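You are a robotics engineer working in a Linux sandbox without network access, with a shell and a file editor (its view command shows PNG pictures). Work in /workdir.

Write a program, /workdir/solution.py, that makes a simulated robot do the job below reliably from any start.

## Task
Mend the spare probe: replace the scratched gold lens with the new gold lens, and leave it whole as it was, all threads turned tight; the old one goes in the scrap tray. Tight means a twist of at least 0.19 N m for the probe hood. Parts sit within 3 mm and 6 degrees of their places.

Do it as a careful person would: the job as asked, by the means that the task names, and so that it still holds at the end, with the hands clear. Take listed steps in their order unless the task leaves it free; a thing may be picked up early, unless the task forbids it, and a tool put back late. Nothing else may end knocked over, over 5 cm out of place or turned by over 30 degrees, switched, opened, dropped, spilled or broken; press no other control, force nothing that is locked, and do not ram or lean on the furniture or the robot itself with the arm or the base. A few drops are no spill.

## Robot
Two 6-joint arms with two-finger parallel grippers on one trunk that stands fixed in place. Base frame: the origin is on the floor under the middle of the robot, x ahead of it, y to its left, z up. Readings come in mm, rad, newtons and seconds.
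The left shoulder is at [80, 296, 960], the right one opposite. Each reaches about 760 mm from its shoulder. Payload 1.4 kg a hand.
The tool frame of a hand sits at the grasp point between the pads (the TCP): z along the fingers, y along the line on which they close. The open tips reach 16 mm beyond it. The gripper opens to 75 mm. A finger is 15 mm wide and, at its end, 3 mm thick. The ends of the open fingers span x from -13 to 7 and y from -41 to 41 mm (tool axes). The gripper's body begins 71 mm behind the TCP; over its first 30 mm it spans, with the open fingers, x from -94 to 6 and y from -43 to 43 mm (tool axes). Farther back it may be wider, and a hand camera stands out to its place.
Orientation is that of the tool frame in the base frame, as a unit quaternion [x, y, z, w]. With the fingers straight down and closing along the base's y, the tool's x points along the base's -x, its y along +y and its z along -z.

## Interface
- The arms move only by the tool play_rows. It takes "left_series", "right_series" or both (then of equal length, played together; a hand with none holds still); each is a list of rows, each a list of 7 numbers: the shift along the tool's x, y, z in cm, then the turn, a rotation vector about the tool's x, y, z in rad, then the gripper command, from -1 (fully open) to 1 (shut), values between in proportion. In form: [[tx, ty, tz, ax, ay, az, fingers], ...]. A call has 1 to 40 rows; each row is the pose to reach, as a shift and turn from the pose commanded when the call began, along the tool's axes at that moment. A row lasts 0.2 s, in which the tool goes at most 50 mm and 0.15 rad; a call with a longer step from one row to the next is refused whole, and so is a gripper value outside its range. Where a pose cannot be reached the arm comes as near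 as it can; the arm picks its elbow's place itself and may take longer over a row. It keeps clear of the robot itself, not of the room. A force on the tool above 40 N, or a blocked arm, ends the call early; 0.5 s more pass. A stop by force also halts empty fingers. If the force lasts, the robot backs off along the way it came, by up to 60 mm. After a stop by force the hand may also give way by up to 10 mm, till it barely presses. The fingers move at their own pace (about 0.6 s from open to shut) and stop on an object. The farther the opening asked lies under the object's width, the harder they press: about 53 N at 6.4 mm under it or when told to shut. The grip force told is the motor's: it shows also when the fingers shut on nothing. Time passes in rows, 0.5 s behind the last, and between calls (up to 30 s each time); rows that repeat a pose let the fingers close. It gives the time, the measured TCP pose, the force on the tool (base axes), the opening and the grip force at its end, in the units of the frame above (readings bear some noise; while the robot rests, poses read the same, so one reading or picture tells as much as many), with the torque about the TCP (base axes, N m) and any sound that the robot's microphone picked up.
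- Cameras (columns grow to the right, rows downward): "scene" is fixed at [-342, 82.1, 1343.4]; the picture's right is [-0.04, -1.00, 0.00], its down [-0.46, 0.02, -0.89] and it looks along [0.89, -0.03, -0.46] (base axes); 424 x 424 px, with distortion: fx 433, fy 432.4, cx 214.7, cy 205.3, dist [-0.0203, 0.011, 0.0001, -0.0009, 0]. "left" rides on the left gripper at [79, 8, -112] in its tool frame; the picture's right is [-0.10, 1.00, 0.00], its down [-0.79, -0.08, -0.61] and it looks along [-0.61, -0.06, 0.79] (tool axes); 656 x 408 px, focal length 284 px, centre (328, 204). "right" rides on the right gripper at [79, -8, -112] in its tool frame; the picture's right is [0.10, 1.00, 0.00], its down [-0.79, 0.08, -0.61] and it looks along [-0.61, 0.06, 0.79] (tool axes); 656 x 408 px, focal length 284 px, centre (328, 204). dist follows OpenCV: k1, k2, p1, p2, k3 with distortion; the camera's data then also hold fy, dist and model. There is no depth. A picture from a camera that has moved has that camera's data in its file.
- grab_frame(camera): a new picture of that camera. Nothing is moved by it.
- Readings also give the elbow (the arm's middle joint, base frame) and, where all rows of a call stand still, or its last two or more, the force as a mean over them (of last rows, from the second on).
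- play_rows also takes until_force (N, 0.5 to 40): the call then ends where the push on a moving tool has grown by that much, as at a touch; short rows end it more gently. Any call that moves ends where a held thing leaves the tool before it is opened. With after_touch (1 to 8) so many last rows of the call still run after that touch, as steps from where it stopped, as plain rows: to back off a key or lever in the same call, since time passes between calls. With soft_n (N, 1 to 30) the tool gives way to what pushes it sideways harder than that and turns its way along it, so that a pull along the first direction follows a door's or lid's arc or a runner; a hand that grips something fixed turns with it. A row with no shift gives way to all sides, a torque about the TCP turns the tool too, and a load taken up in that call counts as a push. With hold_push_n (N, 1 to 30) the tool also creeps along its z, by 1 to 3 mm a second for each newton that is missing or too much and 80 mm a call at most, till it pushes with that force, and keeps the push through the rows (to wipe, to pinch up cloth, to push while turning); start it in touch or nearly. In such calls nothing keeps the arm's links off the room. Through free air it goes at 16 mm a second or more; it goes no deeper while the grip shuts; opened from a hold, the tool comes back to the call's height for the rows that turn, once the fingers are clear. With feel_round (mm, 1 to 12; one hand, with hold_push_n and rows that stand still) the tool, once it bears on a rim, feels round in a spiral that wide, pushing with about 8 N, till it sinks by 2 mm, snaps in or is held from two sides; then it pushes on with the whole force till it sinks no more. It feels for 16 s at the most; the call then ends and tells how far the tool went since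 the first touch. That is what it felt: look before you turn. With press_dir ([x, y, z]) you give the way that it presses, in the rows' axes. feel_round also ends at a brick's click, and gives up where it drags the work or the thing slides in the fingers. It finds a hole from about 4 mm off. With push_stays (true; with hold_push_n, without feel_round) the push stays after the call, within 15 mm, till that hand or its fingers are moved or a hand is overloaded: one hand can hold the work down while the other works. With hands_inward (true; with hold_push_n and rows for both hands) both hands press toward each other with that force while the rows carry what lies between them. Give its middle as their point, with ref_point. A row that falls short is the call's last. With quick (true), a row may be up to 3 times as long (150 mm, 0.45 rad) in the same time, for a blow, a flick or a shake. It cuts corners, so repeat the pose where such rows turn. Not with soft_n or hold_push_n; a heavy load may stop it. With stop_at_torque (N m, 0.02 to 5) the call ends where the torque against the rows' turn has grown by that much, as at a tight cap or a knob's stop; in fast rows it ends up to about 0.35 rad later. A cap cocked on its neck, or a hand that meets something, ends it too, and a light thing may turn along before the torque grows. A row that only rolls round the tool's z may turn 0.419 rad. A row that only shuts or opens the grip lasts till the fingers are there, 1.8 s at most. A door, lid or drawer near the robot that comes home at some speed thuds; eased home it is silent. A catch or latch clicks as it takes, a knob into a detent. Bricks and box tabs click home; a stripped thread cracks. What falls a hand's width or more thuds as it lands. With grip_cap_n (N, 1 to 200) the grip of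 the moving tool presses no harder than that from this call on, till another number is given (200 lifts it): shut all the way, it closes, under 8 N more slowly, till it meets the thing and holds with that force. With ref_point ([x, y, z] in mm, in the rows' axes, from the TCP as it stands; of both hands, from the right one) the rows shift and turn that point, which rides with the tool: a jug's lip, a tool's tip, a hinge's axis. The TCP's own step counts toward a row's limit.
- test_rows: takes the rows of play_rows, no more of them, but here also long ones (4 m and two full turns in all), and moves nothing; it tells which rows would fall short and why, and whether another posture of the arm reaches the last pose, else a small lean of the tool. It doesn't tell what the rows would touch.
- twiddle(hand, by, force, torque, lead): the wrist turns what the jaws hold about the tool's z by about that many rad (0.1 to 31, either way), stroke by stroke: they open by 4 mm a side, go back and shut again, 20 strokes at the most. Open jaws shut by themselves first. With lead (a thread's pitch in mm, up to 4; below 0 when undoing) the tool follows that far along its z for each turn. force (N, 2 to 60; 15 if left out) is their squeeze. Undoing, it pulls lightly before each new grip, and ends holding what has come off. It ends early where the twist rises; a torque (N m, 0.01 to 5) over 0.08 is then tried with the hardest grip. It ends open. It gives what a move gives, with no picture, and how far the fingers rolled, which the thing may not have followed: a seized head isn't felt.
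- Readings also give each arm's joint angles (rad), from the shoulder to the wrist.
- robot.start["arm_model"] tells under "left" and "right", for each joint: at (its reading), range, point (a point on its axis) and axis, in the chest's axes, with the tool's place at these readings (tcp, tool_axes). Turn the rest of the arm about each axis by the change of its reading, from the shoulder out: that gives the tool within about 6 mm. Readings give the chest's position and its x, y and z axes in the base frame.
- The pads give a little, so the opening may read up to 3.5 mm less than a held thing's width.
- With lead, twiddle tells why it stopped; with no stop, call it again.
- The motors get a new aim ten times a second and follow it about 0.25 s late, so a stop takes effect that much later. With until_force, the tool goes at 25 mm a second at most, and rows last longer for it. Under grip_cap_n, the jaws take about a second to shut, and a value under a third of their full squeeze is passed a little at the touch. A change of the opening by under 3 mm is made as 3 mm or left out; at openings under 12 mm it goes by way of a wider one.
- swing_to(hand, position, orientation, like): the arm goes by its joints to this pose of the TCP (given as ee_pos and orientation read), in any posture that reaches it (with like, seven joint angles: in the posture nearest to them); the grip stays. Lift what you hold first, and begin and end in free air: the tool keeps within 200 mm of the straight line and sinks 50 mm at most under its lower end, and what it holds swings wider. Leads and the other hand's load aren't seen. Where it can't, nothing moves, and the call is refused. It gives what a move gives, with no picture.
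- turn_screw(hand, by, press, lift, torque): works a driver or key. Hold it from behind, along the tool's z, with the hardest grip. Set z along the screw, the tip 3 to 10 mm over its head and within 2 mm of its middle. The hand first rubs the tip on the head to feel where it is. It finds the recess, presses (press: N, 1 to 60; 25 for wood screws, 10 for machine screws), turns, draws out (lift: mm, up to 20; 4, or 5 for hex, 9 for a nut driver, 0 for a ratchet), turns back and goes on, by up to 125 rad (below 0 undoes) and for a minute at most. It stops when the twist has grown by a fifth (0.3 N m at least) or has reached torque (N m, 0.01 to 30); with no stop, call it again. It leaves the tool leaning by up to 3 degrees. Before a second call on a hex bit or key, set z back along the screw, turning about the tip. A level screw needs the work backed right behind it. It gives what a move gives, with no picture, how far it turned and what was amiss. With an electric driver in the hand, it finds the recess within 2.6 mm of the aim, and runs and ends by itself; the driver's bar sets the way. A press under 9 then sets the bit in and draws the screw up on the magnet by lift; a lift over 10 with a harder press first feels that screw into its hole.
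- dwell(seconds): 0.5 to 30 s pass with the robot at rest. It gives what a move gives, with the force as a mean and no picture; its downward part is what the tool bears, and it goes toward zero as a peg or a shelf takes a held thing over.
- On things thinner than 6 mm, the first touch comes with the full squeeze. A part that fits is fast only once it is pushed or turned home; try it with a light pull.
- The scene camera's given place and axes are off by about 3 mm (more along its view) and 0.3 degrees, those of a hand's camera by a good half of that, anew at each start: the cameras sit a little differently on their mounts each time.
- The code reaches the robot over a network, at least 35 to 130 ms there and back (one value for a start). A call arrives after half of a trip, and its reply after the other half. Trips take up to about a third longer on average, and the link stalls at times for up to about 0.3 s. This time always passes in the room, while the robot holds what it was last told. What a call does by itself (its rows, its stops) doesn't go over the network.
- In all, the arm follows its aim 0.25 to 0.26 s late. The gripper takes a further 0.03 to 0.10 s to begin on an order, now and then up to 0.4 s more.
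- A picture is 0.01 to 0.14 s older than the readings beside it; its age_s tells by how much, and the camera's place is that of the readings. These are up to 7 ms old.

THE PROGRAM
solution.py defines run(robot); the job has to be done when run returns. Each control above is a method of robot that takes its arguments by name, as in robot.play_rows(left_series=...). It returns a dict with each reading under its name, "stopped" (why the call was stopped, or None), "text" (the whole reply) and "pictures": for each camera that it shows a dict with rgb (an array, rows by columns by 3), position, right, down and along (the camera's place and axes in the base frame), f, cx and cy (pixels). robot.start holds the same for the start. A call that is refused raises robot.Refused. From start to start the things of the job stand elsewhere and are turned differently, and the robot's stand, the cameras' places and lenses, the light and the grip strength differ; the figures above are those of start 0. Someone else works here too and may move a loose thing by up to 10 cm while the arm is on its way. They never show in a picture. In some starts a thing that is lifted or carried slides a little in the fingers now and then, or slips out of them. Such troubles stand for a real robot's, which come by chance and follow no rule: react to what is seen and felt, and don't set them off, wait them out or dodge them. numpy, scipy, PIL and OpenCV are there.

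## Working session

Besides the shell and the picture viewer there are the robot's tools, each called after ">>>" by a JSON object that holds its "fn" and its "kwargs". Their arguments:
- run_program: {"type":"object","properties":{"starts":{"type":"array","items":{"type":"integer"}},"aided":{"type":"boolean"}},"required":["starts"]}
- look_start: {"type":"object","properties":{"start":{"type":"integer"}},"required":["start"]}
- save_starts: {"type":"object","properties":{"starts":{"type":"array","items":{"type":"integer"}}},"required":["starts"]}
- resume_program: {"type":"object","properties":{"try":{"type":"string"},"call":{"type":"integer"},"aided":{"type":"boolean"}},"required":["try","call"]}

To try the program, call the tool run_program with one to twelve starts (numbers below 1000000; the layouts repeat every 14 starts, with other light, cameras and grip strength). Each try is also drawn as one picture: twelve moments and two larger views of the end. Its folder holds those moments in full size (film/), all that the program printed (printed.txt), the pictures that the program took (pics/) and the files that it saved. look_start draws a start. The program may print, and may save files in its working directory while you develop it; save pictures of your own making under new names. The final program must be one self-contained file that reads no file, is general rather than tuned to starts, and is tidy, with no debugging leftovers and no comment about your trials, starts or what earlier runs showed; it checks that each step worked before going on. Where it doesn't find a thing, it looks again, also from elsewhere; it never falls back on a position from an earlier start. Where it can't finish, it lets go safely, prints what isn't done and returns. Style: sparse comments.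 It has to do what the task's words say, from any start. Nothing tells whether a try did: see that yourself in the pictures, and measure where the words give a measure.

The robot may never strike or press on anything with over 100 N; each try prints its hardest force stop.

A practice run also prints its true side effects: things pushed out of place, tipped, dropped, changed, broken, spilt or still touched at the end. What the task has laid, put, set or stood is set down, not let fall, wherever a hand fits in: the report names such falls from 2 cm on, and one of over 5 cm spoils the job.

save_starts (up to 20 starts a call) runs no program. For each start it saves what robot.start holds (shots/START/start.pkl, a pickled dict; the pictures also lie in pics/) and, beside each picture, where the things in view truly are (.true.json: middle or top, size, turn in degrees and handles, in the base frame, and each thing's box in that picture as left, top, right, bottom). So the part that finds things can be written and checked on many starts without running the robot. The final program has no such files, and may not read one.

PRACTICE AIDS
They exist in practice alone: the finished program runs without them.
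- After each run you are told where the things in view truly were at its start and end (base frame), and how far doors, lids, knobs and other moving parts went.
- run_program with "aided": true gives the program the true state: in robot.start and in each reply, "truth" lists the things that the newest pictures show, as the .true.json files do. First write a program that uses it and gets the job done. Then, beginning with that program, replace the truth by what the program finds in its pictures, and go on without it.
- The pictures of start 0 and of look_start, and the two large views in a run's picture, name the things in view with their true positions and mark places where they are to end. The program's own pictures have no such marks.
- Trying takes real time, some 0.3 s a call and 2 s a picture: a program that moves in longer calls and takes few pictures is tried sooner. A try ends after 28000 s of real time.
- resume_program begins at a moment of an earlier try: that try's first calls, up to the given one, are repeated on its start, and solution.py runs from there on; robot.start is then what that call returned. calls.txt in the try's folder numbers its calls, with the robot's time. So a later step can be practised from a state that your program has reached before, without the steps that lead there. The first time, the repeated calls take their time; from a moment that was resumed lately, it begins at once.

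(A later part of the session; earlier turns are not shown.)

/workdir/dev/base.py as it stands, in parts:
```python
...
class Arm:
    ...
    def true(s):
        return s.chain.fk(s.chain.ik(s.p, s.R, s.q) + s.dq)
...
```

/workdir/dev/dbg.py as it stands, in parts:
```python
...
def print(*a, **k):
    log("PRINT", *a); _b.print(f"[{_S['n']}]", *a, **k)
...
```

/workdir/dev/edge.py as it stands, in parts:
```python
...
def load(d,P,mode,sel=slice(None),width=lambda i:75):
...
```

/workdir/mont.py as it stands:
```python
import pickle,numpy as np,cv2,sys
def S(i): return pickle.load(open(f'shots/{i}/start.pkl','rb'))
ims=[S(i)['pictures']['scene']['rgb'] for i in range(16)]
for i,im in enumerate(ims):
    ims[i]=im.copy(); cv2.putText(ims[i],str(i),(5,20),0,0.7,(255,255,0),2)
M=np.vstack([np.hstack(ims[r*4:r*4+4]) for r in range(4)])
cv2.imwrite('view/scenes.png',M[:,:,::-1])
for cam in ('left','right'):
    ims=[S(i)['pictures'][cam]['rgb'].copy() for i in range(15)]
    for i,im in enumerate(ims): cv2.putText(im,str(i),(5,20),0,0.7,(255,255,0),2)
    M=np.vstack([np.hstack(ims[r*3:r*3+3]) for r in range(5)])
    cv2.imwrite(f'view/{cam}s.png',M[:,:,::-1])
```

```bash
cd /workdir; sed -n 470,910p src/p3_job.py
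```

```text
        return merit - np.clip(0.3 * depth, 0, np.inf if toppled(T) else 6)

    def best_pose(self, part, foot, hold):
        """The merit and pose of a part at a place, turned to suit the hand and, if it is laid flat, the next grip."""
        best = (-np.inf, None)
        for swing in SWINGS:
            merit = 12 - 3.8 * abs(swing)
            T = part.resting(foot, self.arm.chain.bearing(foot) + swing - QUARTER * endwise(hold), landing(hold))
            if merit > best[0]:
                merit = min(merit, self.merit(part, T, hold))
            if merit > best[0] and toppled(part.settled(T)):
                merit = min(merit, first(self.best_grip(part, part.settled(T), True)))
            best = max(best, (merit, T), key=first)
        return best

    def best_grip(self, part, at, righting):
        """The merit, pose and hold of the best grip on a loose part, among those that do or do not right it."""
        foot, (x, y, z) = part.foot(at), at[:3, 2]
        toward, tilt = np.arctan2(y, x), np.arctan2(np.hypot(x, y), z)
        ways = [(toward + np.pi, -tilt), (toward, tilt)]
        if abs(z) >= 0.98:
            ways = [(self.arm.chain.bearing(foot) + swing, -tilt) for swing in SWINGS]
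        best = (-np.inf, None, None)
        for (heading, tilt), pitch in itertools.product(ways, np.radians([14, 28, 42, -12, -38])):
            T, hold = part.resting(foot, heading, tilt), part.hold(tilt + pitch)
            if righting == (abs(landing(hold)) < max(0.3, abs(tilt) - 0.7)):
                best = max(best, (self.merit(part, T, hold), T, hold), key=first)
            if not righting and abs(z) < 0.1:
                hold = part.end_hold(tilt, pitch)
                best = max(best, (self.merit(part, T, hold) - 2, T, hold), key=first)
        return best

    def best_hold(self, part, feet):
        """The hold with which the hand best gets at an upright part in all these places, and its merit."""
        best = (-np.inf,)
        for lean in np.radians(np.arange(16, 49, 4)):
            if 12 - 12 * lean > best[0]:
                merit = min(self.best_pose(part, foot, part.hold(lean))[0] for foot in feet)
                best = max(best, (merit - 12 * lean, merit, part.hold(lean)), key=first)
        return best[1:]

    def scrap_spot(self):
        """The tray's middle, or a place in it nearer to the arm if that is far off."""
        middle, shoulder = self.tray[:2, 3], self.arm.chain.point[0, :2]
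        distance = norm(middle - shoulder)
        return np.r_[middle + (shoulder - middle) / distance * np.clip((distance - 590) / 2, 0, 12), TABLE + TRAY_FLOOR]

    def free_spot(self, part, hold=None):
        """The merit of the best place on the table that is out of the way of all that is still to do, and that place."""
        busy = []
        for other, foot in [(other, other.foot(other.at)) for other in self.loose(part)] + [(self.old, self.scrap_spot())]:
            usual = self.best_hold(other, [foot])[1]
            busy.append(apply(self.best_pose(other, foot, usual)[1] @ inv(usual), other.hands[0]))
        edge = depth_in(cv2.morphologyEx(self.table, cv2.MORPH_CLOSE, np.ones((3, 3))))
        ranked = []
        for cell in map(tuple, np.argwhere(edge[::3, ::3] > part.radius + 14) * 3):
            foot = CELLS[cell]
            apart = self.clearance(foot[None], part)
            if apart > part.radius + 20 and clear_of(np.vstack(busy), foot, part.radius, TABLE + part.height) > 12:
                far = 0.15 * norm(foot - self.on_probe(0)) + 0.4 * max(0, self.arm.chain.distance(foot) - 490)
                ranked.append((min(apart, 75) + 0.7 * min(edge[cell], 60) - far, foot))
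        best, ranked = (-np.inf, None), sorted(ranked, key=first, reverse=True)
        for _, foot in ranked[:120:3] + ranked[120:600:12]:
            merit = first(self.best_hold(part, [foot]) if hold is None else self.best_pose(part, foot, hold))
            best = max(best, (merit, foot), key=first)
            if merit >= 6.5:
                break
        return best

    def parking_spot(self, part, hold=None):
        merit, foot = self.free_spot(part, hold)
        if merit < HOPELESS:
            raise Trouble(f"there is no room on the table for the {part.name}")
        return foot

    # ---- taking and putting

    def pick(self, part, T, hold):
        """Grips a part that is in pose T, and lifts it."""
        arm, on_probe = self.arm, self.near_probe(T)

        def aim(height, slack):
            nonlocal T
            view, least = self.look(on_probe), 0.43 if toppled(T) else 0.55  # the hand's shadow dims a toppled part's edges
            if part in self.stack:
                T = part.resting(self.seat(part), heading_of(T))
            elif (seen := self.refit(view, part, T, slack, least)) is not None:
                T = seen
            elif on_probe or self.in_sight(view.camera, part.foot(T), part):
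                raise Trouble(f"the {part.name} is not where it was")
            return raised(T @ inv(hold), height)

        self.missed.append(T @ inv(hold))
        arm.jaws(part.width(hold) + 26)
        self.travel(raised(T @ inv(hold), part.depth + 26 + 8 * toppled(T)))
        arm.settle(aim(part.depth + 18, 7), 2)
        arm.move(raised(T @ inv(hold), 10), 8)
        arm.glide(aim(0.5, 3), 4, 10)
        goal = aim(0, 3)
        if arm.tool[2, 3] > goal[2, 3] + 9:
            raise Trouble(f"the hand does not get down to the {part.name}")
        arm.settle(goal, 0.6)
        hold = inv(arm.tool) @ T
        hold[1, 3] = part.height / 2 * hold[1, 2] * endwise(hold)
        if not arm.clamp(part.width(hold), 25):
            raise Trouble(f"the fingers missed the {part.name}")
        start, part.put, self.missed = arm.tool, False, []
        if on_probe and not arm.glide(raised(start, 9), 3, 14):
            if part is self.hood:
                self.turns = THREAD - 0.5
            raise Trouble(f"the {part.name} does not come off")
        self.held, self.hold, self.from_probe = part, hold, on_probe
        self.forget(part)
        if on_probe and part is self.hood:
            arm.glide(raised(start, 66), 7, 12)
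        else:
            arm.move(raised(start, 25), 6)
        if not self.look(on_probe).hold_seen and not toppled(T):
            raise Trouble(f"the {part.name} is not seen in the fingers")

    def take(self, part, target):
        """Picks up an upright part so that the hand also gets to the target with it, if need be from a better place."""
        if part.at is not None and first(self.best_hold(part, [part.foot(part.at), target])) < HOPELESS:
            self.stand_up(part)
        foot = self.seat(part) if part in self.stack else part.foot(part.at)
        merit, hold = self.best_hold(part, [foot, target])
        if merit < HOPELESS:
            raise Trouble(f"the hand cannot get at the {part.name}")
        self.pick(part, self.best_pose(part, foot, hold)[1], hold)

    def carrying(self, T, above=0.0):
        return raised(T @ inv(self.hold), above)

    def held_height(self):
        return (self.arm.tool @ self.hold)[2, 3]

    def release(self):
        arm, part = self.arm, self.held
        arm.relax()
        part.at, part.put, self.held = part.settled(arm.tool @ self.hold), True, None
        arm.jaws(part.width(self.hold) + 16)
        arm.back_off(part.depth + 20)

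    def lower(self, T, beyond, step, enough, pushes):
        """Lets the held part down to pose T and beyond till it bears on something; tells how far it stays above T."""
        for push in pushes:
            if self.held_height() > T[2, 3] + enough:
                self.arm.glide(self.carrying(T, -beyond), step, push)
        log("lowered", (self.arm.tool @ self.hold - T)[:3, 3])
        return self.held_height() - T[2, 3]

    def set_down(self, foot, anyhow=False):
        arm, part, scrap = self.arm, self.held, self.in_tray(foot)
        T = self.best_pose(part, foot, self.hold)[1]
        self.travel(self.carrying(T, 50 if scrap else 35))
        tray_seen = self.notice(self.look(False))
        if scrap:
            if not tray_seen or norm(self.scrap_spot() - foot) > 25:
                raise Trouble("the tray is not where it was")
            T = pose(self.scrap_spot() - foot) @ T
            arm.settle(self.carrying(T, 35), 3, 3)
        elif self.clearance(foot[None]) < part.radius + 10:
            raise Trouble(f"the place for the {part.name} is taken")
        arm.move(self.carrying(T, 14), 8)
        above = self.lower(T, 18, 3, 5, (4.5, 7, 9))
        if above > 10 and part.colour and self.stack and self.from_probe and not anyhow:
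            part.depth -= 2
            self.insert()
            raise Trouble(f"the {part.name} met something too early, maybe with a second ring under it, and was put back")
        if above < -15 or above > 10 and not anyhow:
            raise Trouble(f"the {part.name} does not come to rest at the table's height")
        self.release()
        part.at[2, 3] = part.settled(T)[2, 3]
        part.at = self.refit(self.look(False), part, part.at)
        if part.at is None:
            raise Trouble(f"the {part.name} is not as it was put")

    def over_seat(self, above, heading, aside=0):
        return self.carrying(self.held.resting(self.seat(self.held) + aside, heading), above)

    def line_up(self, above, heading, within, aside=0):
        """Brings the held part to that height over its seat on the probe, by sight."""
        for _ in range(4):
            if not self.look().hold_seen:
                raise Trouble(f"the {self.held.name} is not seen in the fingers")
            goal = self.over_seat(above, heading, aside)
            miss = gap(goal, self.arm.tool)
            log("line_up", -miss[:3], np.degrees(-miss[3:]))
            if abs(miss[2]) > 3:
                self.arm.glide(goal, 3 if miss[2] > -15 else 6)
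            elif norm(miss[:2]) < within and miss[2] < 1.2:
                return
            self.arm.settle(goal, 0.7 * within)

    def insert(self):
        """Lowers the held part into its place on the probe; where it meets the rim, it tries again a little aside."""
        part = self.held
        heading = heading_of(self.best_pose(part, self.seat(part), self.hold)[1])
        self.travel(self.over_seat(72 if part is self.hood else 26, heading))
        if part is self.hood:
            self.line_up(59, heading, 1.2)
        for k in range(8):
            aside = 0.75 * np.sqrt(k) * turn(UP * 2.4 * k)[0]
            self.line_up(14 if part is self.hood else 8, heading, 0.6, aside)
            if self.lower(part.resting(self.seat(part) + aside, heading), 4, 2, 1.8, (4.5, 7)) < 3.5:
                break
        else:
            raise Trouble(f"the {part.name} does not go in")
        self.release()
        self.stack, part.at = self.stack + [part], None
        if not self.sits(self.look(), part):
            raise Trouble(f"the {part.name} does not sit in its place")

    # ---- the hood's thread

    def stroke_ends(self):
        top = self.on_probe(HOOD_TOP)
        bearing = self.arm.chain.bearing(top)
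        for swing in np.radians(np.arange(90, 20, -10)):
            if all(self.arm.room(self.hood.grasp(top, bearing + s)) > 0.08 for s in (-swing, swing)):
                return bearing - swing, bearing + swing
        raise Trouble("the hood is out of reach")

    def at_hood(self, heading, above=0.0):
        return self.hood.grasp(self.on_probe(self.seat_height(self.hood) + above), heading)

    def revolve(self, start, end, above=0.0):
        headings = np.linspace(start, end, 2 + int(abs(end - start) / 0.1))[1:]
        self.arm.follow([self.at_hood(heading, above) for heading in headings])

    def reach_hood(self):
        arm, heading = self.arm, np.mean(self.stroke_ends())
        arm.jaws(70)
        self.travel(self.at_hood(heading, 64))
        arm.settle(self.at_hood(heading, 52), 2)
        arm.move(self.at_hood(heading, 2), 8)
        self.look()
        return heading

    def leave_hood(self, heading):
        self.revolve(heading, np.mean(self.stroke_ends()))
        self.arm.move(raised(self.arm.tool, 60), 8)

    def grip_hood(self, start, heading, look):
        self.revolve(start, heading)
        if look:
            self.look()
        self.arm.settle(self.at_hood(heading), 1.2, 4)
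        if not self.arm.clamp(2 * self.hood.radius, 35):
            raise Trouble("the fingers missed the hood")

    def loosen_grip(self):
        self.arm.relax()
        self.arm.jaws(64)

    def unscrew(self):
        low, high = self.stroke_ends()
        heading = self.reach_hood()
        while self.turns < THREAD + 0.4:
            self.grip_hood(heading, low, heading != high)
            self.turns += (high - low) / (2 * np.pi)
            self.revolve(low, high)
            self.loosen_grip()
            heading = high
        self.leave_hood(heading)

    def tighten(self, hood):
        """Turns the hood down, in ever shorter steps, till the twist tells that it is tight."""
        arm, (low, high) = self.arm, self.stroke_ends()
        heading, tight = self.reach_hood(), False
        while self.turns > -1.6 and not tight:
            self.grip_hood(heading, high, self.turns == THREAD)
            heading = high
            while heading > low + 0.01 and not tight:
                step = min(heading - low, 0.025 if arm.twist > 0.3 else np.clip(np.pi * (self.turns - 0.1), 0.08, 0.8))
                self.turns -= step / (2 * np.pi)
                self.revolve(heading, heading - step, -0.7)
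                heading, tight = heading - step, arm.twist > TIGHT
                log("screw", self.turns, heading, arm.twist, arm.width)
            self.loosen_grip()
        self.leave_hood(heading)
        if not tight or self.turns > 0.7:
            raise Trouble("the hood jams in its thread" if tight else "the hood does not get tight")
        self.turns = 0.0
        if not self.sits(self.look(), hood):
            raise Trouble("the hood is not seen to be down")
        self.tight = True

    # ---- the steps

    def move_right_arm_aside(self):
        start = self.right
        if start[1, 3] > -220:
            d = gap(pose([start[0, 3], -260, start[2, 3]], start[:3, :3]), start)
            reply = self.robot.play_rows(right_series=[row(start, nudged(start, d * k / 12), -1) for k in range(1, 13)])
            self.right = read_pose(reply, "right")

    def put_away(self, part):
        if part is self.hood and part in self.stack and self.turns < THREAD:
            self.unscrew()
        spot = self.scrap_spot() if part is self.old else self.parking_spot(part)
        self.take(part, spot)
        self.set_down(spot)

    def read_stack(self, uppermost):
        """Tells the order of the rings on the probe by the colours of their flanks."""
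        top = self.on_probe(self.seat_height(uppermost))
        for swing in (0, 0.5, -0.5):
            self.travel(self.old.grasp(top + 45 * UP, self.arm.chain.bearing(top) + swing))
            view = self.look()
            toward = np.arctan2(*(view.camera[:3, 3] - top)[1::-1])
            flank = 15 * np.array([turn(UP * (toward + a))[:, 0] for a in np.linspace(-0.7, 0.7, 9)])
            levels = [view.project(self.on_probe(SEAT + RING_STEP * (k + 0.5)) + flank) for k in range(len(self.stack))]
            shares = {part: [view.pick(view.colour(part.colour), level).mean() for level in levels] for part in self.stack}
            log("stack", list(shares.values()))
            orders = itertools.permutations(self.stack)
            order = max(orders, key=lambda order: sum(shares[part][k] for k, part in enumerate(order)))
            if all(shares[part][k] > 0.4 or part is self.old for k, part in enumerate(order)):
                self.stack, self.stack_read = list(order), True
                self.wanted[:len(order)] = [self.new if part is self.old else part for part in order]
                return
        raise Trouble("the rings on the probe cannot be told apart")

    def scrapped(self):
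        """Whether the old lens is in the tray. If it fell in and is easy to get at, it is still to be set down."""
        old = self.old
        return self.old_in_tray() and (old.put or toppled(old.at) or first(self.best_hold(old, [old.foot(old.at)])) < 3)

    def fit(self, part):
        if part is self.hood:
            self.turns = THREAD
        self.take(part, self.seat(part))
        self.insert()

    def stand_up(self, part):
        """Moves a part to a free place, and rights it by up to a quarter turn or else lays it so that it can be righted."""
        best = (HOPELESS, None)
        for righting in (True, False):
            merit, T, hold = self.best_grip(part, part.at, righting)
            if best[0] < 3 and merit > best[0] + 1:
                room, spot = self.free_spot(part, hold)
                log("way True" if righting else "way relay", merit, room, spot, np.degrees(np.arctan2(-hold[0, 2], -hold[2, 2])))
                best = max(best, (min(merit, room) - 2 * (not righting), (T, hold, spot)), key=first)
        if best[1] is None:
            raise Trouble(f"the hand cannot get at the {part.name}")
        T, hold, spot = best[1]
        self.pick(part, T, hold)
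        self.set_down(spot)

    def let_go(self):
        """Frees the hand and lifts it clear; what it carries is set down on the table."""
        arm = self.arm
        if self.held and arm.load:
            if self.near_probe(arm.tool @ self.hold):
                clear = TABLE + self.seat_height(self.held) + 1.6 * self.held.depth
                arm.glide(raised(arm.tool, max(1, clear - self.held_height())), 6, 12)
            return self.set_down(self.parking_spot(self.held, self.hold), anyhow=True)
        self.held = None
        arm.relax()
        if arm.width > 5:
            arm.jaws(arm.width + 18)
        arm.back_off(55)

    def recover(self, part):
        """After a mishap: frees the hand, finds the part anew, and checks that it has knocked nothing off the probe."""
        near = self.arm.tool[:3, 3]
        self.let_go()
        self.locate(part, near if part.at is None else part.at[:3, 3])
        if part is self.old and not any(self.notice(view) for view in self.look_around()):
            raise Trouble("the tray was not found")
        top, seated = self.stack[-1] if self.stack else None, []
        if top and part.at is not None and not self.near_probe(part.at):
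            seated = [self.sits(view, top) for view in self.close_looks(self.seat(top))]
        self.doubt = top if sum(seated) < len(seated) / 2 else None

    def next_step(self):
        """The step that is due as things stand and the part that it is about, or None when all is done."""
        if self.doubt:
            return self.recover, self.doubt
        for part in self.loose():
            if toppled(part.at) and not (part is self.old and self.scrapped()):
                return self.stand_up, part
            if self.near_probe(part.at):
                return self.put_away, part
        if self.stack and not self.stack_read:
            return self.put_away if self.hood in self.stack else self.read_stack, self.stack[-1]
        if self.stack != self.wanted[:len(self.stack)]:
            return self.put_away, self.stack[-1]
        if not self.scrapped():
            return self.put_away, self.old
        if self.stack != self.wanted:
            return self.fit, self.wanted[len(self.stack)]
        if not self.tight:
            return self.tighten if self.turns == THREAD else self.put_away, self.hood

    def work(self):
        self.move_right_arm_aside()
        self.survey()
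        begun, failures = collections.Counter(), 0
        while step := self.next_step():
            action, part = step
            begun[step] += 1
            if begun[step] > 8 or failures > 3:
                raise Trouble("the same step keeps failing")
            try:
                action(part)
                failures = 0
            except Trouble as trouble:
                print(f"Mishap: {trouble}.")
                self.doubt, failures = part, failures + 1

    def withdraw(self):
        for _ in range(3):
            try:
                if not self.tight:
                    self.let_go()
                return self.travel(next(self.lookouts()))
            except Trouble as trouble:
                print(f"Mishap: {trouble}.")

    def not_done(self):
        left = [f"the {part.name} is not on the probe" for part in self.parts if part not in self.stack + [self.old]]
        if not self.old_in_tray():
            left.append("the scratched lens is not in the tray")
        return left + ["the hood is not checked as tight"]


def run(robot):
    job = Job(robot)
    try:
        job.work()
    except (Trouble, robot.Refused) as trouble:
        print(f"Stopped: {trouble}. Not done: {'; '.join(job.not_done())}.")
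    job.withdraw()
```

```bash
cd /workdir; ls runs | tail -12; cat dev/perch.py; cat dev/ev.sh; cat dev/lg.sh; cat dev/dbg.py
```

```text
049_start324
049_start325
049_start326
049_start327
050_start320
050_start321
050_start322
050_start328
050_start329
050_start330
050_start331
050_start332

# ======================= DEV: lets parts fall just above the probe, to practise the recovery
_sd = Job.set_down
_rng = [None]
DROP_PLAN = {}
def _drop(self, foot, anyhow=False):
    if _rng[0] is None:
        _rng[0] = np.random.default_rng(int(abs(self.eye.x[0] * 1000 + self.eye.x[1] * 77)))
    rng, part = _rng[0], self.held
    if part.name in DROPS and part.name not in DROP_PLAN and self.from_probe:
        DROP_PLAN[part.name] = True
        a, r = rng.uniform(0, 6.283), rng.uniform(*(RANGE if part.colour else (4, 12)))
        self.arm.move(pose([r * np.cos(a), r * np.sin(a), 0]) @ self.arm.tool, 4)
        log("DROP", part.name, (self.arm.tool @ self.hold)[:3, 3] - self.on_probe(0))
        self.arm.jaws(2 * part.radius + 20)
        self.robot.dwell(seconds=1.5)
        raise Trouble("DEV drop")
    return _sd(self, foot, anyhow)
Job.set_down = _drop
_ns = Job.next_step
def _n(self):
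    s = _ns(self)
    return None if STOP_AT_FIT and s and s[0] == self.fit else s
Job.next_step = _n
DROPS, STOP_AT_FIT, RANGE = ("red ring", "blue ring", "scratched lens", "hood"), True, (2, 18)
#!/bin/bash
# ev.sh RUN [a b]: main events
/workdir/dev/lg.sh $1 ${2:-0} ${3:-9999} 150 | grep "PRINT\|>> stand\|>> take\|identified\|\] way\|DROP\|Error\|STOP" | grep -v "\] pitch"| sed 's/array//g' | cut -c1-120
#!/bin/bash
# lg.sh RUN a b : log lines between calls a and b
awk -v a=$2 -v b=$3 '/^\[/{n=substr($1,2); if(n=="")n=$2; n=n+0} n>=a&&n<=b' /workdir/runs/$1/log.txt | sed 's/off \[[^]]*\]//; s/probe \[[^]]*\]//; s/  */ /g' | cut -c1-${4:-170}


# ======================= DEBUG HOOKS
import sys as _sys, time as _time, traceback as _tb, pickle as _pk, builtins as _b
np.set_printoptions(precision=1, suppress=True, linewidth=200)
_S = {"t": 0, "n": 0, "truth": [], "fits": [], "pic": 0}
_LOG = []
def log(*a):
    _LOG.append(" ".join(str(x) for x in [f"[{_S['n']:4d} {_S['t']:6.1f}]", *[round(float(x), 2) if isinstance(x, (float, np.floating)) else x for x in a]]))
def print(*a, **k):
    log("PRINT", *a); _b.print(f"[{_S['n']}]", *a, **k)
class _Robot:
    def __init__(s, r): s._r = r; s.start = r.start; s.Refused = r.Refused
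    def __getattr__(s, n):
        f = getattr(s._r, n)
        def g(**k):
            _S["n"] += 1
            rep = f(**k)
            _S["t"] = rep.get("t", _S["t"]) or _S["t"]
            if n == "grab_frame": _S["truth"] = rep.get("truth") or []; _S["pic"] += 1
            else: _S["rep"] = rep
            if rep.get("stopped") or "out of reach" in rep.get("text", ""): log("STOP", n, rep.get("stopped"), "|", rep["text"][:420].replace("\n", " "))
            return rep
        return g
def truth(name):
    T = _S["truth"]
    T = T.get("things", []) if isinstance(T, dict) else T
    for t in T:
        if t["name"] == name and "centre" in t: return t
def _wrap(cls, name, after=None):
    f = getattr(cls, name)
    def g(self, *a, **k):
        if after is None: log(">>", name, *[getattr(x, "name", x) for x in a])
        r = f(self, *a, **k)
        if after: after(self, r, *a, **k)
        return r
    setattr(cls, name, g)
def _after_fit(view, r, shape, T, *a, **k):
    view.__dict__.setdefault("fits", []).append((shape, inv(view.camera) @ nudged(T, r[1]), r[0]))
_wrap(View, "fit", _after_fit)
_VIEWS = []
_KEPT = []
def _flush(keep):
    while len(_VIEWS) > keep:
        n, v = _VIEWS.pop(0)
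        _KEPT.append((n, v.camera, [(sh is RING, C, sc) for sh, C, sc in v.__dict__.get("fits", [])], v.open.copy()))
        im = cv2.resize(np.clip(v.rgb[..., ::-1] * 1.5, 0, 255).astype(np.uint8), None, fx=2, fy=2, interpolation=cv2.INTER_CUBIC)
        op, v.open = v.open, np.ones_like(v.open)
        for shape, C, sc in v.__dict__.get("fits", [])[:12]:
            for x, y in v.outline(shape, v.camera @ C)[1]:
                cv2.circle(im, (int(round(2 * x + .5)), int(round(2 * y + .5))), 1, (0, 255, 0) if sc > .55 else (0, 0, 255), -1)
        v.open = op
        cv2.drawContours(im, cv2.findContours(cv2.resize(op, None, fx=2, fy=2, interpolation=0), cv2.RETR_LIST, cv2.CHAIN_APPROX_NONE)[0], -1, (255, 128, 0), 1)
        cv2.imwrite(f"v{n:04d}.jpg", im, [cv2.IMWRITE_JPEG_QUALITY, 80])
def _after_look(job, view, *a, **k):
    _flush(8)
    _VIEWS.append((_S["n"], view))
    s = [f"{f[2]:.2f}" for f in view.__dict__.get("fits", [])]
    extra = []
    if job.held:
        H = job.arm.tool @ job.hold
        extra += ["held", H[:3, 3] - job.on_probe(0), "lean", H[:2, 2] * 57.3, "hold", job.hold[:3, 3], round(np.degrees(np.arctan2(-job.hold[0, 2], -job.hold[2, 2])), 1)]
    for n in ("probe hood", "red stop ring", "blue lens", "scratched gold lens", "gold lens", "scrap tray"):
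        t = truth(n)
        if t: extra += [f"\n        T {n}: {t['centre']} z{t.get('foot_top_z')} tilt {t.get('tilt')} yaw {t.get('yaw')}"] if _S.get(n) != t["centre"] + [t.get("tilt")] else []; _S[n] = t["centre"] + [t.get("tilt")]
    log("look", _S["pic"], s, "probe", job.eye.x[:2], "off", job.arm.error * 1000, *extra)
_wrap(Job, "look", _after_look)
_wrap(Job, "refit", lambda j, r, v, p, near, *a, **k: log("refit", p.name, round(v.fits[-1][2], 2), "col", round(v.share(p.colour, apply(v.camera @ v.fits[-1][1], p.hull)), 2) if p.colour else "", near[:3, 3], r if r is None else (r[:3, 3], r[:3, 2])))
_wrap(Job, "spot_tray", lambda j, r, v: log("tray", r[0], r[1] is not None and (r[1][:2, 3], round(np.degrees(np.arctan2(r[1][1, 0], r[1][0, 0]))))))
_wrap(Job, "free_spot", lambda j, r, p, *a: log("spot", p.name, r))
_wrap(Job, "best_hold", lambda j, r, p, t: len(t) > 1 and log("pitch", p.name, r[0], np.degrees(np.arctan2(-r[1][0, 2], -r[1][2, 2]))))
_wrap(Job, "candidates", lambda j, r, v, p, near: log("cands", p.name, *r))
_wrap(Job, "identify", lambda j, r, p, f: log("identified", p.name, f, r if r is None else (r[:3, 3], r[:3, 2])))
for _n in ("survey", "unscrew", "take", "set_down", "insert", "tighten", "release", "let_go", "locate", "stand_up"): _wrap(Job, _n)
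_PLAYS = []
_play = Arm.play
def _p(self, aims, **k):
    a0, q0 = self.aim.copy(), self.q.copy()
    try: _play(self, aims, **k)
    finally:
        rep = _S["rep"]
        fr = _sys._getframe(1); who = []
        while fr and len(who) < 4: who.append(fr.f_code.co_name); fr = fr.f_back
        _PLAYS.append(dict(n=_S["n"], a0=a0, q0=q0, aims=np.array(aims), q=self.q.copy(), who=who, held=bool(_S["job"].held), width=self.width, tool=self.tool[:3, 3],
                       F=rep["left_ft_force"], M=rep["left_ft_torque"], lead=self.lead.copy(), qr=np.array(rep["left_joint angles"])[JOINTS]))
Arm.play = _p
def _save(job):
    _pk.dump(_PLAYS, open("plays.pkl", "wb"))
    open("log.txt", "w").write("\n".join(_LOG) + "\n")
    _flush(0); _pk.dump(_KEPT, open("views.pkl", "wb"))
    m = cv2.cvtColor(cv2.resize(job.table * 120 + np.uint8(40) * (job.unseen > 0), None, fx=4, fy=4, interpolation=0), cv2.COLOR_GRAY2BGR)
    P = lambda p: tuple(int(c) for c in (np.array(p[:2]) - MAP_CORNER)[::-1])
    cv2.circle(m, P(job.eye.x), 27, (255, 255, 255), 2)
    for p in job.parts:
        if p.at is not None: cv2.circle(m, P(p.at[:3, 3]), int(p.radius), (0, 255, 255), 2)
    if job.tray is not None: cv2.polylines(m, [np.array([P(x) for x in apply(job.tray, [[50, 42, 0], [-50, 42, 0], [-50, -42, 0], [50, -42, 0]])])], True, (0, 128, 255), 2)
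    cv2.imwrite("map.png", m[::-1, ::-1])
_run = run
_init = Job.__init__
def _i(self, r): _S["job"] = self; _init(self, r)
Job.__init__ = _i
def run(robot):
    try: _run(_Robot(robot))
    except Exception: _b.print(_tb.format_exc()[-900:]); log(_tb.format_exc())
    log("end cpu", _time.process_time())
    _save(_S["job"])
```

```bash
cd /workdir; d=$(ls -d runs/050*320*); echo $d; ls $d | head -20; dev/ev.sh 050_start320 | cut -c1-200 | head -120
```

```text
runs/050_start320
calls.txt
film
film.png
log.txt
map.png
pics
plays.pkl
printed.txt
solution.py
v0004.jpg
v0006.jpg
v0008.jpg
v0010.jpg
v0013.jpg
v0016.jpg
v0018.jpg
v0024.jpg
v0026.jpg
v0095.jpg
v0099.jpg
[ 91 234.7] >> take hood [492. 196. 740.]
[ 129 288.6] DROP hood [ 4.3 -7.4 198.2]
[ 131 292.0] PRINT Mishap: DEV drop.
[ 144 313.6] identified hood [578.2 144.1 740. ] (([602. , 118.4, 760.5]), ([ 0.5, -0.9, 0. ]))
[ 151 336.9] >> stand_up hood
[ 151 336.9] way relay 5.31 5.35 [420. 496. 740.] 118.0
[ 188 417.0] >> stand_up hood
[ 188 417.0] way True 8.01 5.37 [540. 136. 740.] -48.0
[ 225 493.9] >> take red ring [468. 220. 740.]
[ 254 533.5] DROP red ring [ 9.3 -5.1 143.1]
[ 256 536.5] PRINT Mishap: DEV drop.
[ 267 553.8] identified red ring [410.8 119.9 841.7] (([420.5, 116.4, 865. ]), ([0., 0., 1.]))
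[ 267 553.8] >> take red ring [468. 220. 740.]
[ 312 624.3] >> take blue ring [396. 280. 740.]
[ 336 658.5] DROP blue ring [ 1.5 9.7 126.5]
[ 338 661.9] PRINT Mishap: DEV drop.
[ 349 679.5] identified blue ring [409.8 120.2 826.7] (([409.4, 116.7, 847. ]), ([-0.1, -0.4, 0.9]))
[ 349 679.5] >> stand_up blue ring
[ 349 679.5] way True 12.0 8.26 [396. 280. 740.] 40.81
[ 389 749.1] >> take scratched lens [320.8 46.4 743. ]
[ 421 796.3] DROP scratched lens [ 20.9 -3.6 115.6]
[ 423 799.3] PRINT Mishap: DEV drop.
[ 430 808.4] identified scratched lens [618.7 145.5 740. ] (([615.8, 146.1, 757.3]), ([0., 0., 1.]))
[ 433 815.7] >> take scratched lens [317.3 52.3 743. ]
```

View /workdir/runs/050_start320/film.png

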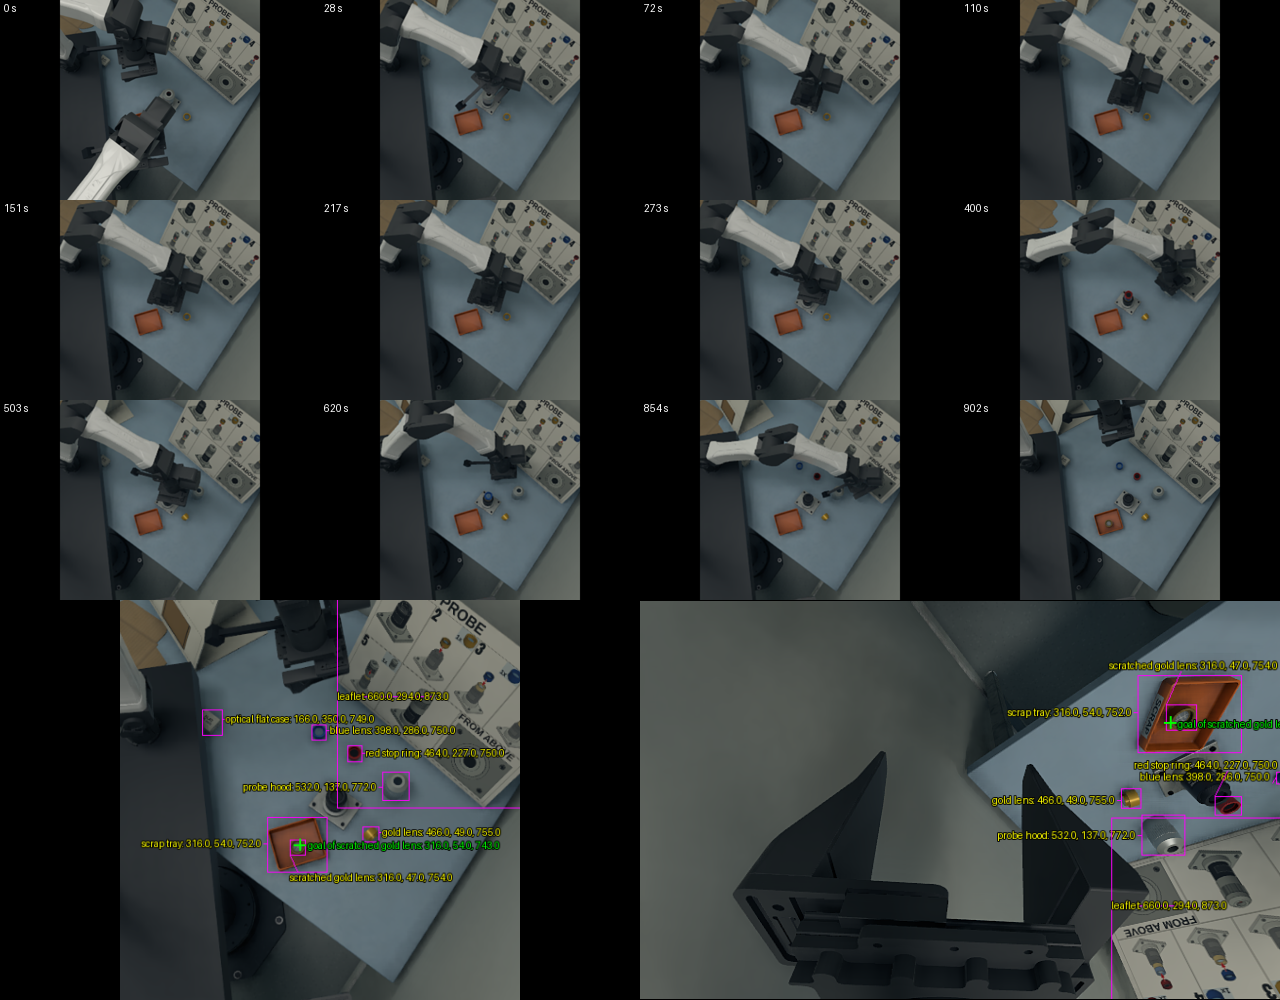

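```bash
cd /workdir; cat runs/050_start320/printed.txt; dev/lg.sh 050_start320 125 230 | head -120
```

```text
[131] Mishap: DEV drop.
[256] Mishap: DEV drop.
[338] Mishap: DEV drop.
[423] Mishap: DEV drop.
[ 128 286.9] look 13 ['0.86', '0.86', '0.89'] held [ -0.7 -0.2 199. ] lean [0.4 0.2] hold [-11.9 0.2 -19.3] 15.5 
 T probe hood: [406.0, 123.0, 906.0] z[873.0, 938.0] tilt 0 yaw 138.0 
 T blue lens: [406.0, 124.0, 834.0] z[824.0, 845.0] tilt 0 yaw -45.0 
 T scratched gold lens: [407.0, 124.0, 819.0] z[809.0, 830.0] tilt 0 yaw -45.0
[ 129 288.6] DROP hood [ 4.3 -7.4 198.2]
[ 131 292.0] PRINT Mishap: DEV drop.
[ 131 292.0] >> let_go
[ 134 296.4] >> locate hood [410.2 114.8 916.5]
[ 135 296.4] look 14 ['0.82'] 
 T probe hood: [582.0, 150.0, 761.0] z[734.0, 788.0] tilt 90 yaw 28.0 
 T red stop ring: [406.0, 124.0, 849.0] z[839.0, 860.0] tilt 0 yaw -47.0 
 T scratched gold lens: [406.0, 124.0, 819.0] z[809.0, 830.0] tilt 0 yaw -45.0 
 T gold lens: [466.0, 49.0, 755.0] z[735.0, 775.0] tilt 90 yaw -150.0
[ 135 296.4] sits hood 0.29 [-2.6 0.8 -5.2] [-2.1 -1.6] None
[ 135 296.4] perch None
[ 135 296.4] cands hood [578.2 144.1 740. ]
[ 139 303.6] look 15 ['0.00'] 
[ 139 303.6] perch None
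[ 139 303.6] cands hood [572.9 142.7 740. ]
[ 142 308.7] look 16 ['0.00'] 
[ 142 308.7] perch None
[ 142 308.7] cands hood [569.2 135.7 740. ]
[ 144 313.6] look 17 ['0.80'] 
[ 144 313.6] perch None
[ 144 313.6] cands hood [581.9 155.4 740. ] [474.8 112.8 740. ]
[ 144 313.6] evidence 49.62 [602. 118.4 760.5] [ 0.5 -0.9 0. ]
[ 144 313.6] identified hood [578.2 144.1 740. ] (array([602. , 118.4, 760.5]), array([ 0.5, -0.9, 0. ]))
[ 147 325.4] look 18 ['0.87'] 
[ 147 325.4] sits red ring 0.92 [ 0.7 -0.4 -0.6] [-0.1 -0. ] 0.72
[ 149 329.9] look 19 ['0.85'] 
[ 149 329.9] sits red ring 0.86 [ 0.5 0.4 -0.6] [-0.2 -0.4] 0.59
[ 151 336.9] look 20 ['0.88'] 
[ 151 336.9] sits red ring 0.89 [ 0.1 -0.5 -0.4] [0.4 0.2] 0.78
[ 151 336.9] >> stand_up hood
[ 151 336.9] spot hood (np.float64(5.3510384664751065), array([420., 496., 740.]))
[ 151 336.9] way relay 5.31 5.35 [420. 496. 740.] 118.0
[ 154 363.8] look 21 [] 
[ 154 363.8] refit hood 0.77 col [602. 118.4 760.5] (array([602. , 119.1, 760.8]), array([ 0.5, -0.9, 0. ]))
[ 159 371.1] look 22 [] 
[ 159 371.1] refit hood 0.64 col [602. 119.1 760.8] (array([601.1, 117.1, 760.1]), array([ 0.5, -0.9, 0. ]))
[ 172 390.3] look 23 [] 
[ 172 390.3] refit hood 0.62 col [601.1 117.1 760.1] (array([601. , 118. , 760.5]), array([ 0.5, -0.9, 0. ]))
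[ 180 402.0] look 24 ['0.62', '0.62'] held [188.9 -0.6 40. ] lean [ 27. -50.5] hold [-38.1 0.4 30.7] 117.5 
 T probe hood: [579.0, 152.0, 779.0] z[751.0, 807.0] tilt 91 yaw 24.0
[ 180 402.0] >> set_down [420. 496. 740.] False
[ 180 402.0] bent -1.0 [0, 16, 28, 44, 52, 68, 80, 84, 96, 108, 108, 108, 108, 108, 108, 100, 100, 96, 88, 76, 60, 48, 36, 20, 0, 0, 0, 0]
[ 183 410.3] look 25 ['0.57', '0.57'] held [ 11.1 350.4 52.3] lean [ 18.9 -54.1] hold [-38.1 0.3 30.7] 117.6 
 T probe hood: [407.0, 502.0, 792.0] z[765.0, 819.0] tilt 90 yaw 18.0
[ 183 410.3] tray 0.0 False
[ 184 412.3] lowered [-8.6 -2.7 -0.9]
[ 184 412.3] >> release
[ 188 417.0] look 26 [] 
 T probe hood: [410.0, 497.0, 762.0] z[733.0, 791.0] tilt 90 yaw 18.0
[ 188 417.0] refit hood 0.73 col [421.4 463.2 762. ] (array([423. , 465.9, 762.9]), array([ 0.3, -0.9, 0. ]))
[ 188 417.0] >> stand_up hood
[ 188 417.0] spot hood (np.float64(5.367748842421548), array([540., 136., 740.]))
[ 188 417.0] way True 8.01 5.37 [540. 136. 740.] -48.0
[ 192 438.0] look 27 [] 
[ 192 438.0] refit hood 0.72 col [423. 465.9 762.9] (array([427.2, 463.7, 762.4]), array([ 0.3, -1. , 0. ]))
[ 197 445.2] look 28 [] 
[ 197 445.2] refit hood 0.65 col [427.2 463.7 762.4] (array([426.8, 461.7, 763. ]), array([ 0.3, -0.9, 0. ]))
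[ 201 450.2] look 29 [] 
[ 201 450.2] refit hood 0.73 col [426.8 461.7 763. ] (array([425.6, 463.3, 761.8]), array([ 0.3, -0.9, 0. ]))
[ 209 461.9] look 30 ['0.74', '0.71'] held [ 15.4 344.3 46.4] lean [ 17.9 -54.4] hold [23.2 0.4 -8.5] -49.6 
 T probe hood: [411.0, 497.0, 785.0] z[757.0, 813.0] tilt 90 yaw 19.0
[ 209 461.9] >> set_down [540. 136. 740.] False
[ 209 461.9] bent -1.0 [0, 0, 0, 20, 28, 36, 52, 68, 80, 0, 84, 76, 64, 56, 60, 64, 60, 60, 60, 60, 60, 52, 48, 40, 32, 24, 16, 12, 0, 0, 0, 0, 0]
[ 212 473.2] look 31 ['0.77', '0.78'] held [129.8 28.8 90.7] lean [ 6.9 10.7] hold [21.5 0.3 -4.4] -50.2 
 T probe hood: [532.0, 148.0, 796.0] z[759.0, 834.0] tilt 13 yaw -133.0
[ 212 473.2] tray 0.0 False
[ 218 482.8] lowered [0.8 2.8 2.3]
[ 218 482.8] >> release
[ 222 487.5] look 32 [] 
 T probe hood: [532.0, 137.0, 772.0] z[740.0, 805.0] tilt 0 yaw -133.0
[ 222 487.5] refit hood 0.99 col [540.5 139.7 804.8] (array([536. , 131.8, 807.9]), array([0., 0., 1.]))
[ 225 493.9] look 33 ['0.88'] 
[ 225 493.9] stack [[np.float64(0.8888888888888888), np.float64(0.0), np.float64(0.0)], [np.float64(0.0), np.float64(1.0), np.float64(0.0)], [np.float64(0.0), np.float64(
[ 225 493.9] spot red ring (np.float64(12.0), array([468., 220., 740.]))
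[ 225 493.9] >> take red ring [468. 220. 740.]
[ 225 493.9] pitch red ring 12.0 16.0
[ 228 496.5] look 34 ['0.84'] 
```

```bash
cd /workdir; ls shots | tr '\n' ' '; python3 - <<'E'
import json,glob
for s in range(14):
    seen={}
    for f in glob.glob(f'shots/{s}/pics/*.true.json'):
        d=json.load(open(f))
        T=d.get('things',d) if isinstance(d,dict) else d
        for t in T:
            seen[t['name']]=t
    print(s)
    for n,t in seen.items():
        if n in('blue lens','red stop ring','scratched gold lens'): continue
        print('   ',n,t.get('centre') or t.get('top'),t.get('size'),t.get('yaw'))
    if s==0: print(list(seen.values())[0])
E
```

```text
0 1 10 11 12 13 14 15 16 17 18 19 2 3 300 310 4 5 6 7 8 9 0
    gold lens [500.0, -53.0, 750.0] [30.0, 30.0, 21.0] 78.0
    probe hood [442.0, 159.0, 837.0] [44.0, 44.0, 65.0] -45.0
    scrap tray [450.0, 34.0, 752.0] [100.0, 85.0, 24.0] -38.0
    leaflet [553.0, 325.0, 873.0] [420.0, 193.0, 265.0] -47.0
{'name': 'gold lens', 'centre': [500.0, -53.0, 750.0], 'size': [30.0, 30.0, 21.0], 'yaw': 78.0, 'tilt': 0, 'foot_top_z': [740.0, 761.0], 'box': [170, 187, 192, 206]}
1
    gold lens [518.0, -39.0, 750.0] [30.0, 30.0, 21.0] 105.0
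    probe hood [513.0, 159.0, 837.0] [44.0, 44.0, 65.0] -45.0
    optical flat case [272.0, 385.0, 749.0] [42.0, 36.0, 18.0] -47.0
    scrap tray [654.0, 88.0, 752.0] [100.0, 85.0, 24.0] -45.0
2
    gold lens [598.0, 104.0, 750.0] [30.0, 30.0, 21.0] -25.0
    probe hood [513.0, 230.0, 837.0] [44.0, 44.0, 65.0] -45.0
    scrap tray [458.0, 127.0, 752.0] [100.0, 85.0, 24.0] 12.0
    optical flat case [272.0, 456.0, 749.0] [42.0, 36.0, 18.0] -47.0
    leaflet [629.0, 441.0, 873.0] [420.0, 193.0, 265.0] -45.0
3
    gold lens [543.0, -96.0, 750.0] [30.0, 30.0, 21.0] 157.0
    probe hood [442.0, 159.0, 837.0] [44.0, 44.0, 65.0] -45.0
    scrap tray [482.0, 16.0, 752.0] [100.0, 85.0, 24.0] 92.0
    optical flat case [202.0, 385.0, 749.0] [42.0, 36.0, 18.0] -47.0
    brown mailer right lid wing [151.0, 592.0, 741.0] None None
    brown mailer right back ear [99.0, 525.0, 741.0] None None
    brown mailer right outer wall [48.0, 461.0, 741.0] None None
    brown mailer lid [81.0, 661.0, 741.0] None None
    brown mailer back wall [23.0, 603.0, 741.0] None None
    brown mailer tuck flap [136.0, 716.0, 741.0] None None
    leaflet [528.0, 306.0, 873.0] [420.0, 193.0, 265.0] -47.0
    brown mailer [-35.0, 544.0, 741.0] [176.0, 108.0, 3.0] -45.0
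4
    gold lens [531.0, 37.0, 750.0] [30.0, 30.0, 21.0] 145.0
    probe hood [477.0, 194.0, 837.0] [44.0, 44.0, 65.0] -45.0
    scrap tray [619.0, 124.0, 743.0] [92.0, 76.0] -45.0
    optical flat case [237.0, 421.0, 749.0] [42.0, 36.0, 18.0] -47.0
    leaflet [631.0, 454.0, 873.0] [420.0, 193.0, 265.0] -45.0
5
    gold lens [413.0, -30.0, 750.0] [30.0, 30.0, 21.0] 18.0
    probe hood [477.0, 124.0, 837.0] [44.0, 44.0, 65.0] -45.0
    scrap tray [571.0, 61.0, 752.0] [100.0, 85.0, 24.0] -84.0
    optical flat case [237.0, 350.0, 749.0] [42.0, 36.0, 18.0] -47.0
    sphere case [166.0, 279.0, 752.0] [36.0, 36.0, 24.0] -47.0
    brown mailer right inner wall [128.0, 381.0, 741.0] None None
    leaflet [671.0, 282.0, 873.0] [420.0, 193.0, 265.0] -58.0
    brown mailer right lid wing [186.0, 556.0, 741.0] None None
6
    gold lens [563.0, 77.0, 750.0] [30.0, 30.0, 21.0] -58.0
    probe hood [513.0, 159.0, 837.0] [44.0, 44.0, 65.0] -45.0
    scrap tray [514.0, -56.0, 752.0] [100.0, 85.0, 24.0] -112.0
    optical flat case [272.0, 385.0, 749.0] [42.0, 36.0, 18.0] -47.0
    leaflet [620.0, 306.0, 873.0] [420.0, 193.0, 265.0] -47.0
7
    gold lens [576.0, 11.0, 750.0] [30.0, 30.0, 21.0] -172.0
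    probe hood [442.0, 159.0, 837.0] [44.0, 44.0, 65.0] -45.0
    scrap tray [509.0, 81.0, 752.0] [100.0, 85.0, 24.0] 147.0
    optical flat case [202.0, 385.0, 749.0] [42.0, 36.0, 18.0] -47.0
    leaflet [601.0, 392.0, 873.0] [420.0, 193.0, 265.0] -46.0
    brown mailer right back ear [99.0, 525.0, 741.0] None None
8
    gold lens [498.0, 64.0, 750.0] [30.0, 30.0, 21.0] -98.0
    probe hood [407.0, 124.0, 837.0] [44.0, 44.0, 65.0] -45.0
    scrap tray [384.0, -74.0, 752.0] [100.0, 85.0, 24.0] -79.0
    optical flat case [166.0, 350.0, 749.0] [42.0, 36.0, 18.0] -47.0
    leaflet [571.0, 369.0, 873.0] [420.0, 193.0, 265.0] -47.0
9
    gold lens [434.0, 3.0, 750.0] [30.0, 30.0, 21.0] -13.0
    probe hood [442.0, 159.0, 837.0] [44.0, 44.0, 65.0] -45.0
    scrap tray [547.0, 127.0, 752.0] [100.0, 85.0, 24.0] 57.0
    leaflet [605.0, 387.0, 873.0] [420.0, 193.0, 265.0] -50.0
10
    gold lens [383.0, 70.0, 750.0] [30.0, 30.0, 21.0] -92.0
    probe hood [477.0, 124.0, 837.0] [44.0, 44.0, 65.0] -45.0
    scrap tray [569.0, 61.0, 752.0] [100.0, 85.0, 24.0] -113.0
    optical flat case [237.0, 350.0, 749.0] [42.0, 36.0, 18.0] -47.0
    leaflet [632.0, 331.0, 873.0] [420.0, 193.0, 265.0] -56.0
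11
    gold lens [497.0, 185.0, 750.0] [30.0, 30.0, 21.0] -5.0
    probe hood [407.0, 124.0, 837.0] [44.0, 44.0, 65.0] -45.0
    scrap tray [513.0, 72.0, 752.0] [100.0, 85.0, 24.0] 128.0
    leaflet [548.0, 364.0, 873.0] [420.0, 193.0, 265.0] -37.0
12
    gold lens [471.0, 49.0, 750.0] [30.0, 30.0, 21.0] -157.0
    probe hood [407.0, 124.0, 837.0] [44.0, 44.0, 65.0] -45.0
    scrap tray [316.0, 54.0, 752.0] [100.0, 85.0, 24.0] 8.0
    optical flat case [166.0, 350.0, 749.0] [42.0, 36.0, 18.0] -47.0
    leaflet [620.0, 294.0, 873.0] [420.0, 193.0, 265.0] -52.0
    brown mailer right lid wing [115.0, 556.0, 741.0] None None
13
    gold lens [468.0, 166.0, 750.0] [30.0, 30.0, 21.0] -168.0
    probe hood [513.0, 89.0, 837.0] [44.0, 44.0, 65.0] -45.0
    scrap tray [634.0, -20.0, 743.0] [92.0, 76.0] -91.0
    sphere case [201.0, 244.0, 752.0] [36.0, 36.0, 24.0] -47.0
    optical flat case [272.0, 315.0, 749.0] [42.0, 36.0, 18.0] -47.0
    leaflet [611.0, 332.0, 873.0] [420.0, 193.0, 265.0] -57.0
```

View /workdir/runs/050_start320/map.png

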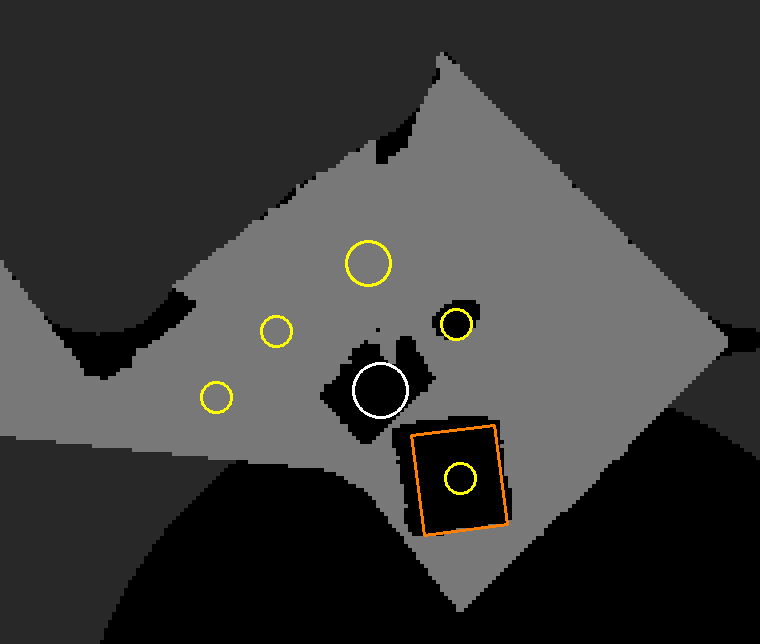

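```bash
cd /workdir; ls runs/050_start320/film; python3 dev/mont.py $(ls runs/050_start320/film/*.png | sed -n '7,12p') -c 3 -s 1 -g 1; ls view
```

```text
00_0s.png
01_28s.png
02_72s.png
03_110s.png
04_151s.png
05_217s.png
06_273s.png
07_400s.png
08_503s.png
09_620s.png
10_854s.png
11_902s.png
lefts.png
m.png
rights.png
scenes.png
```

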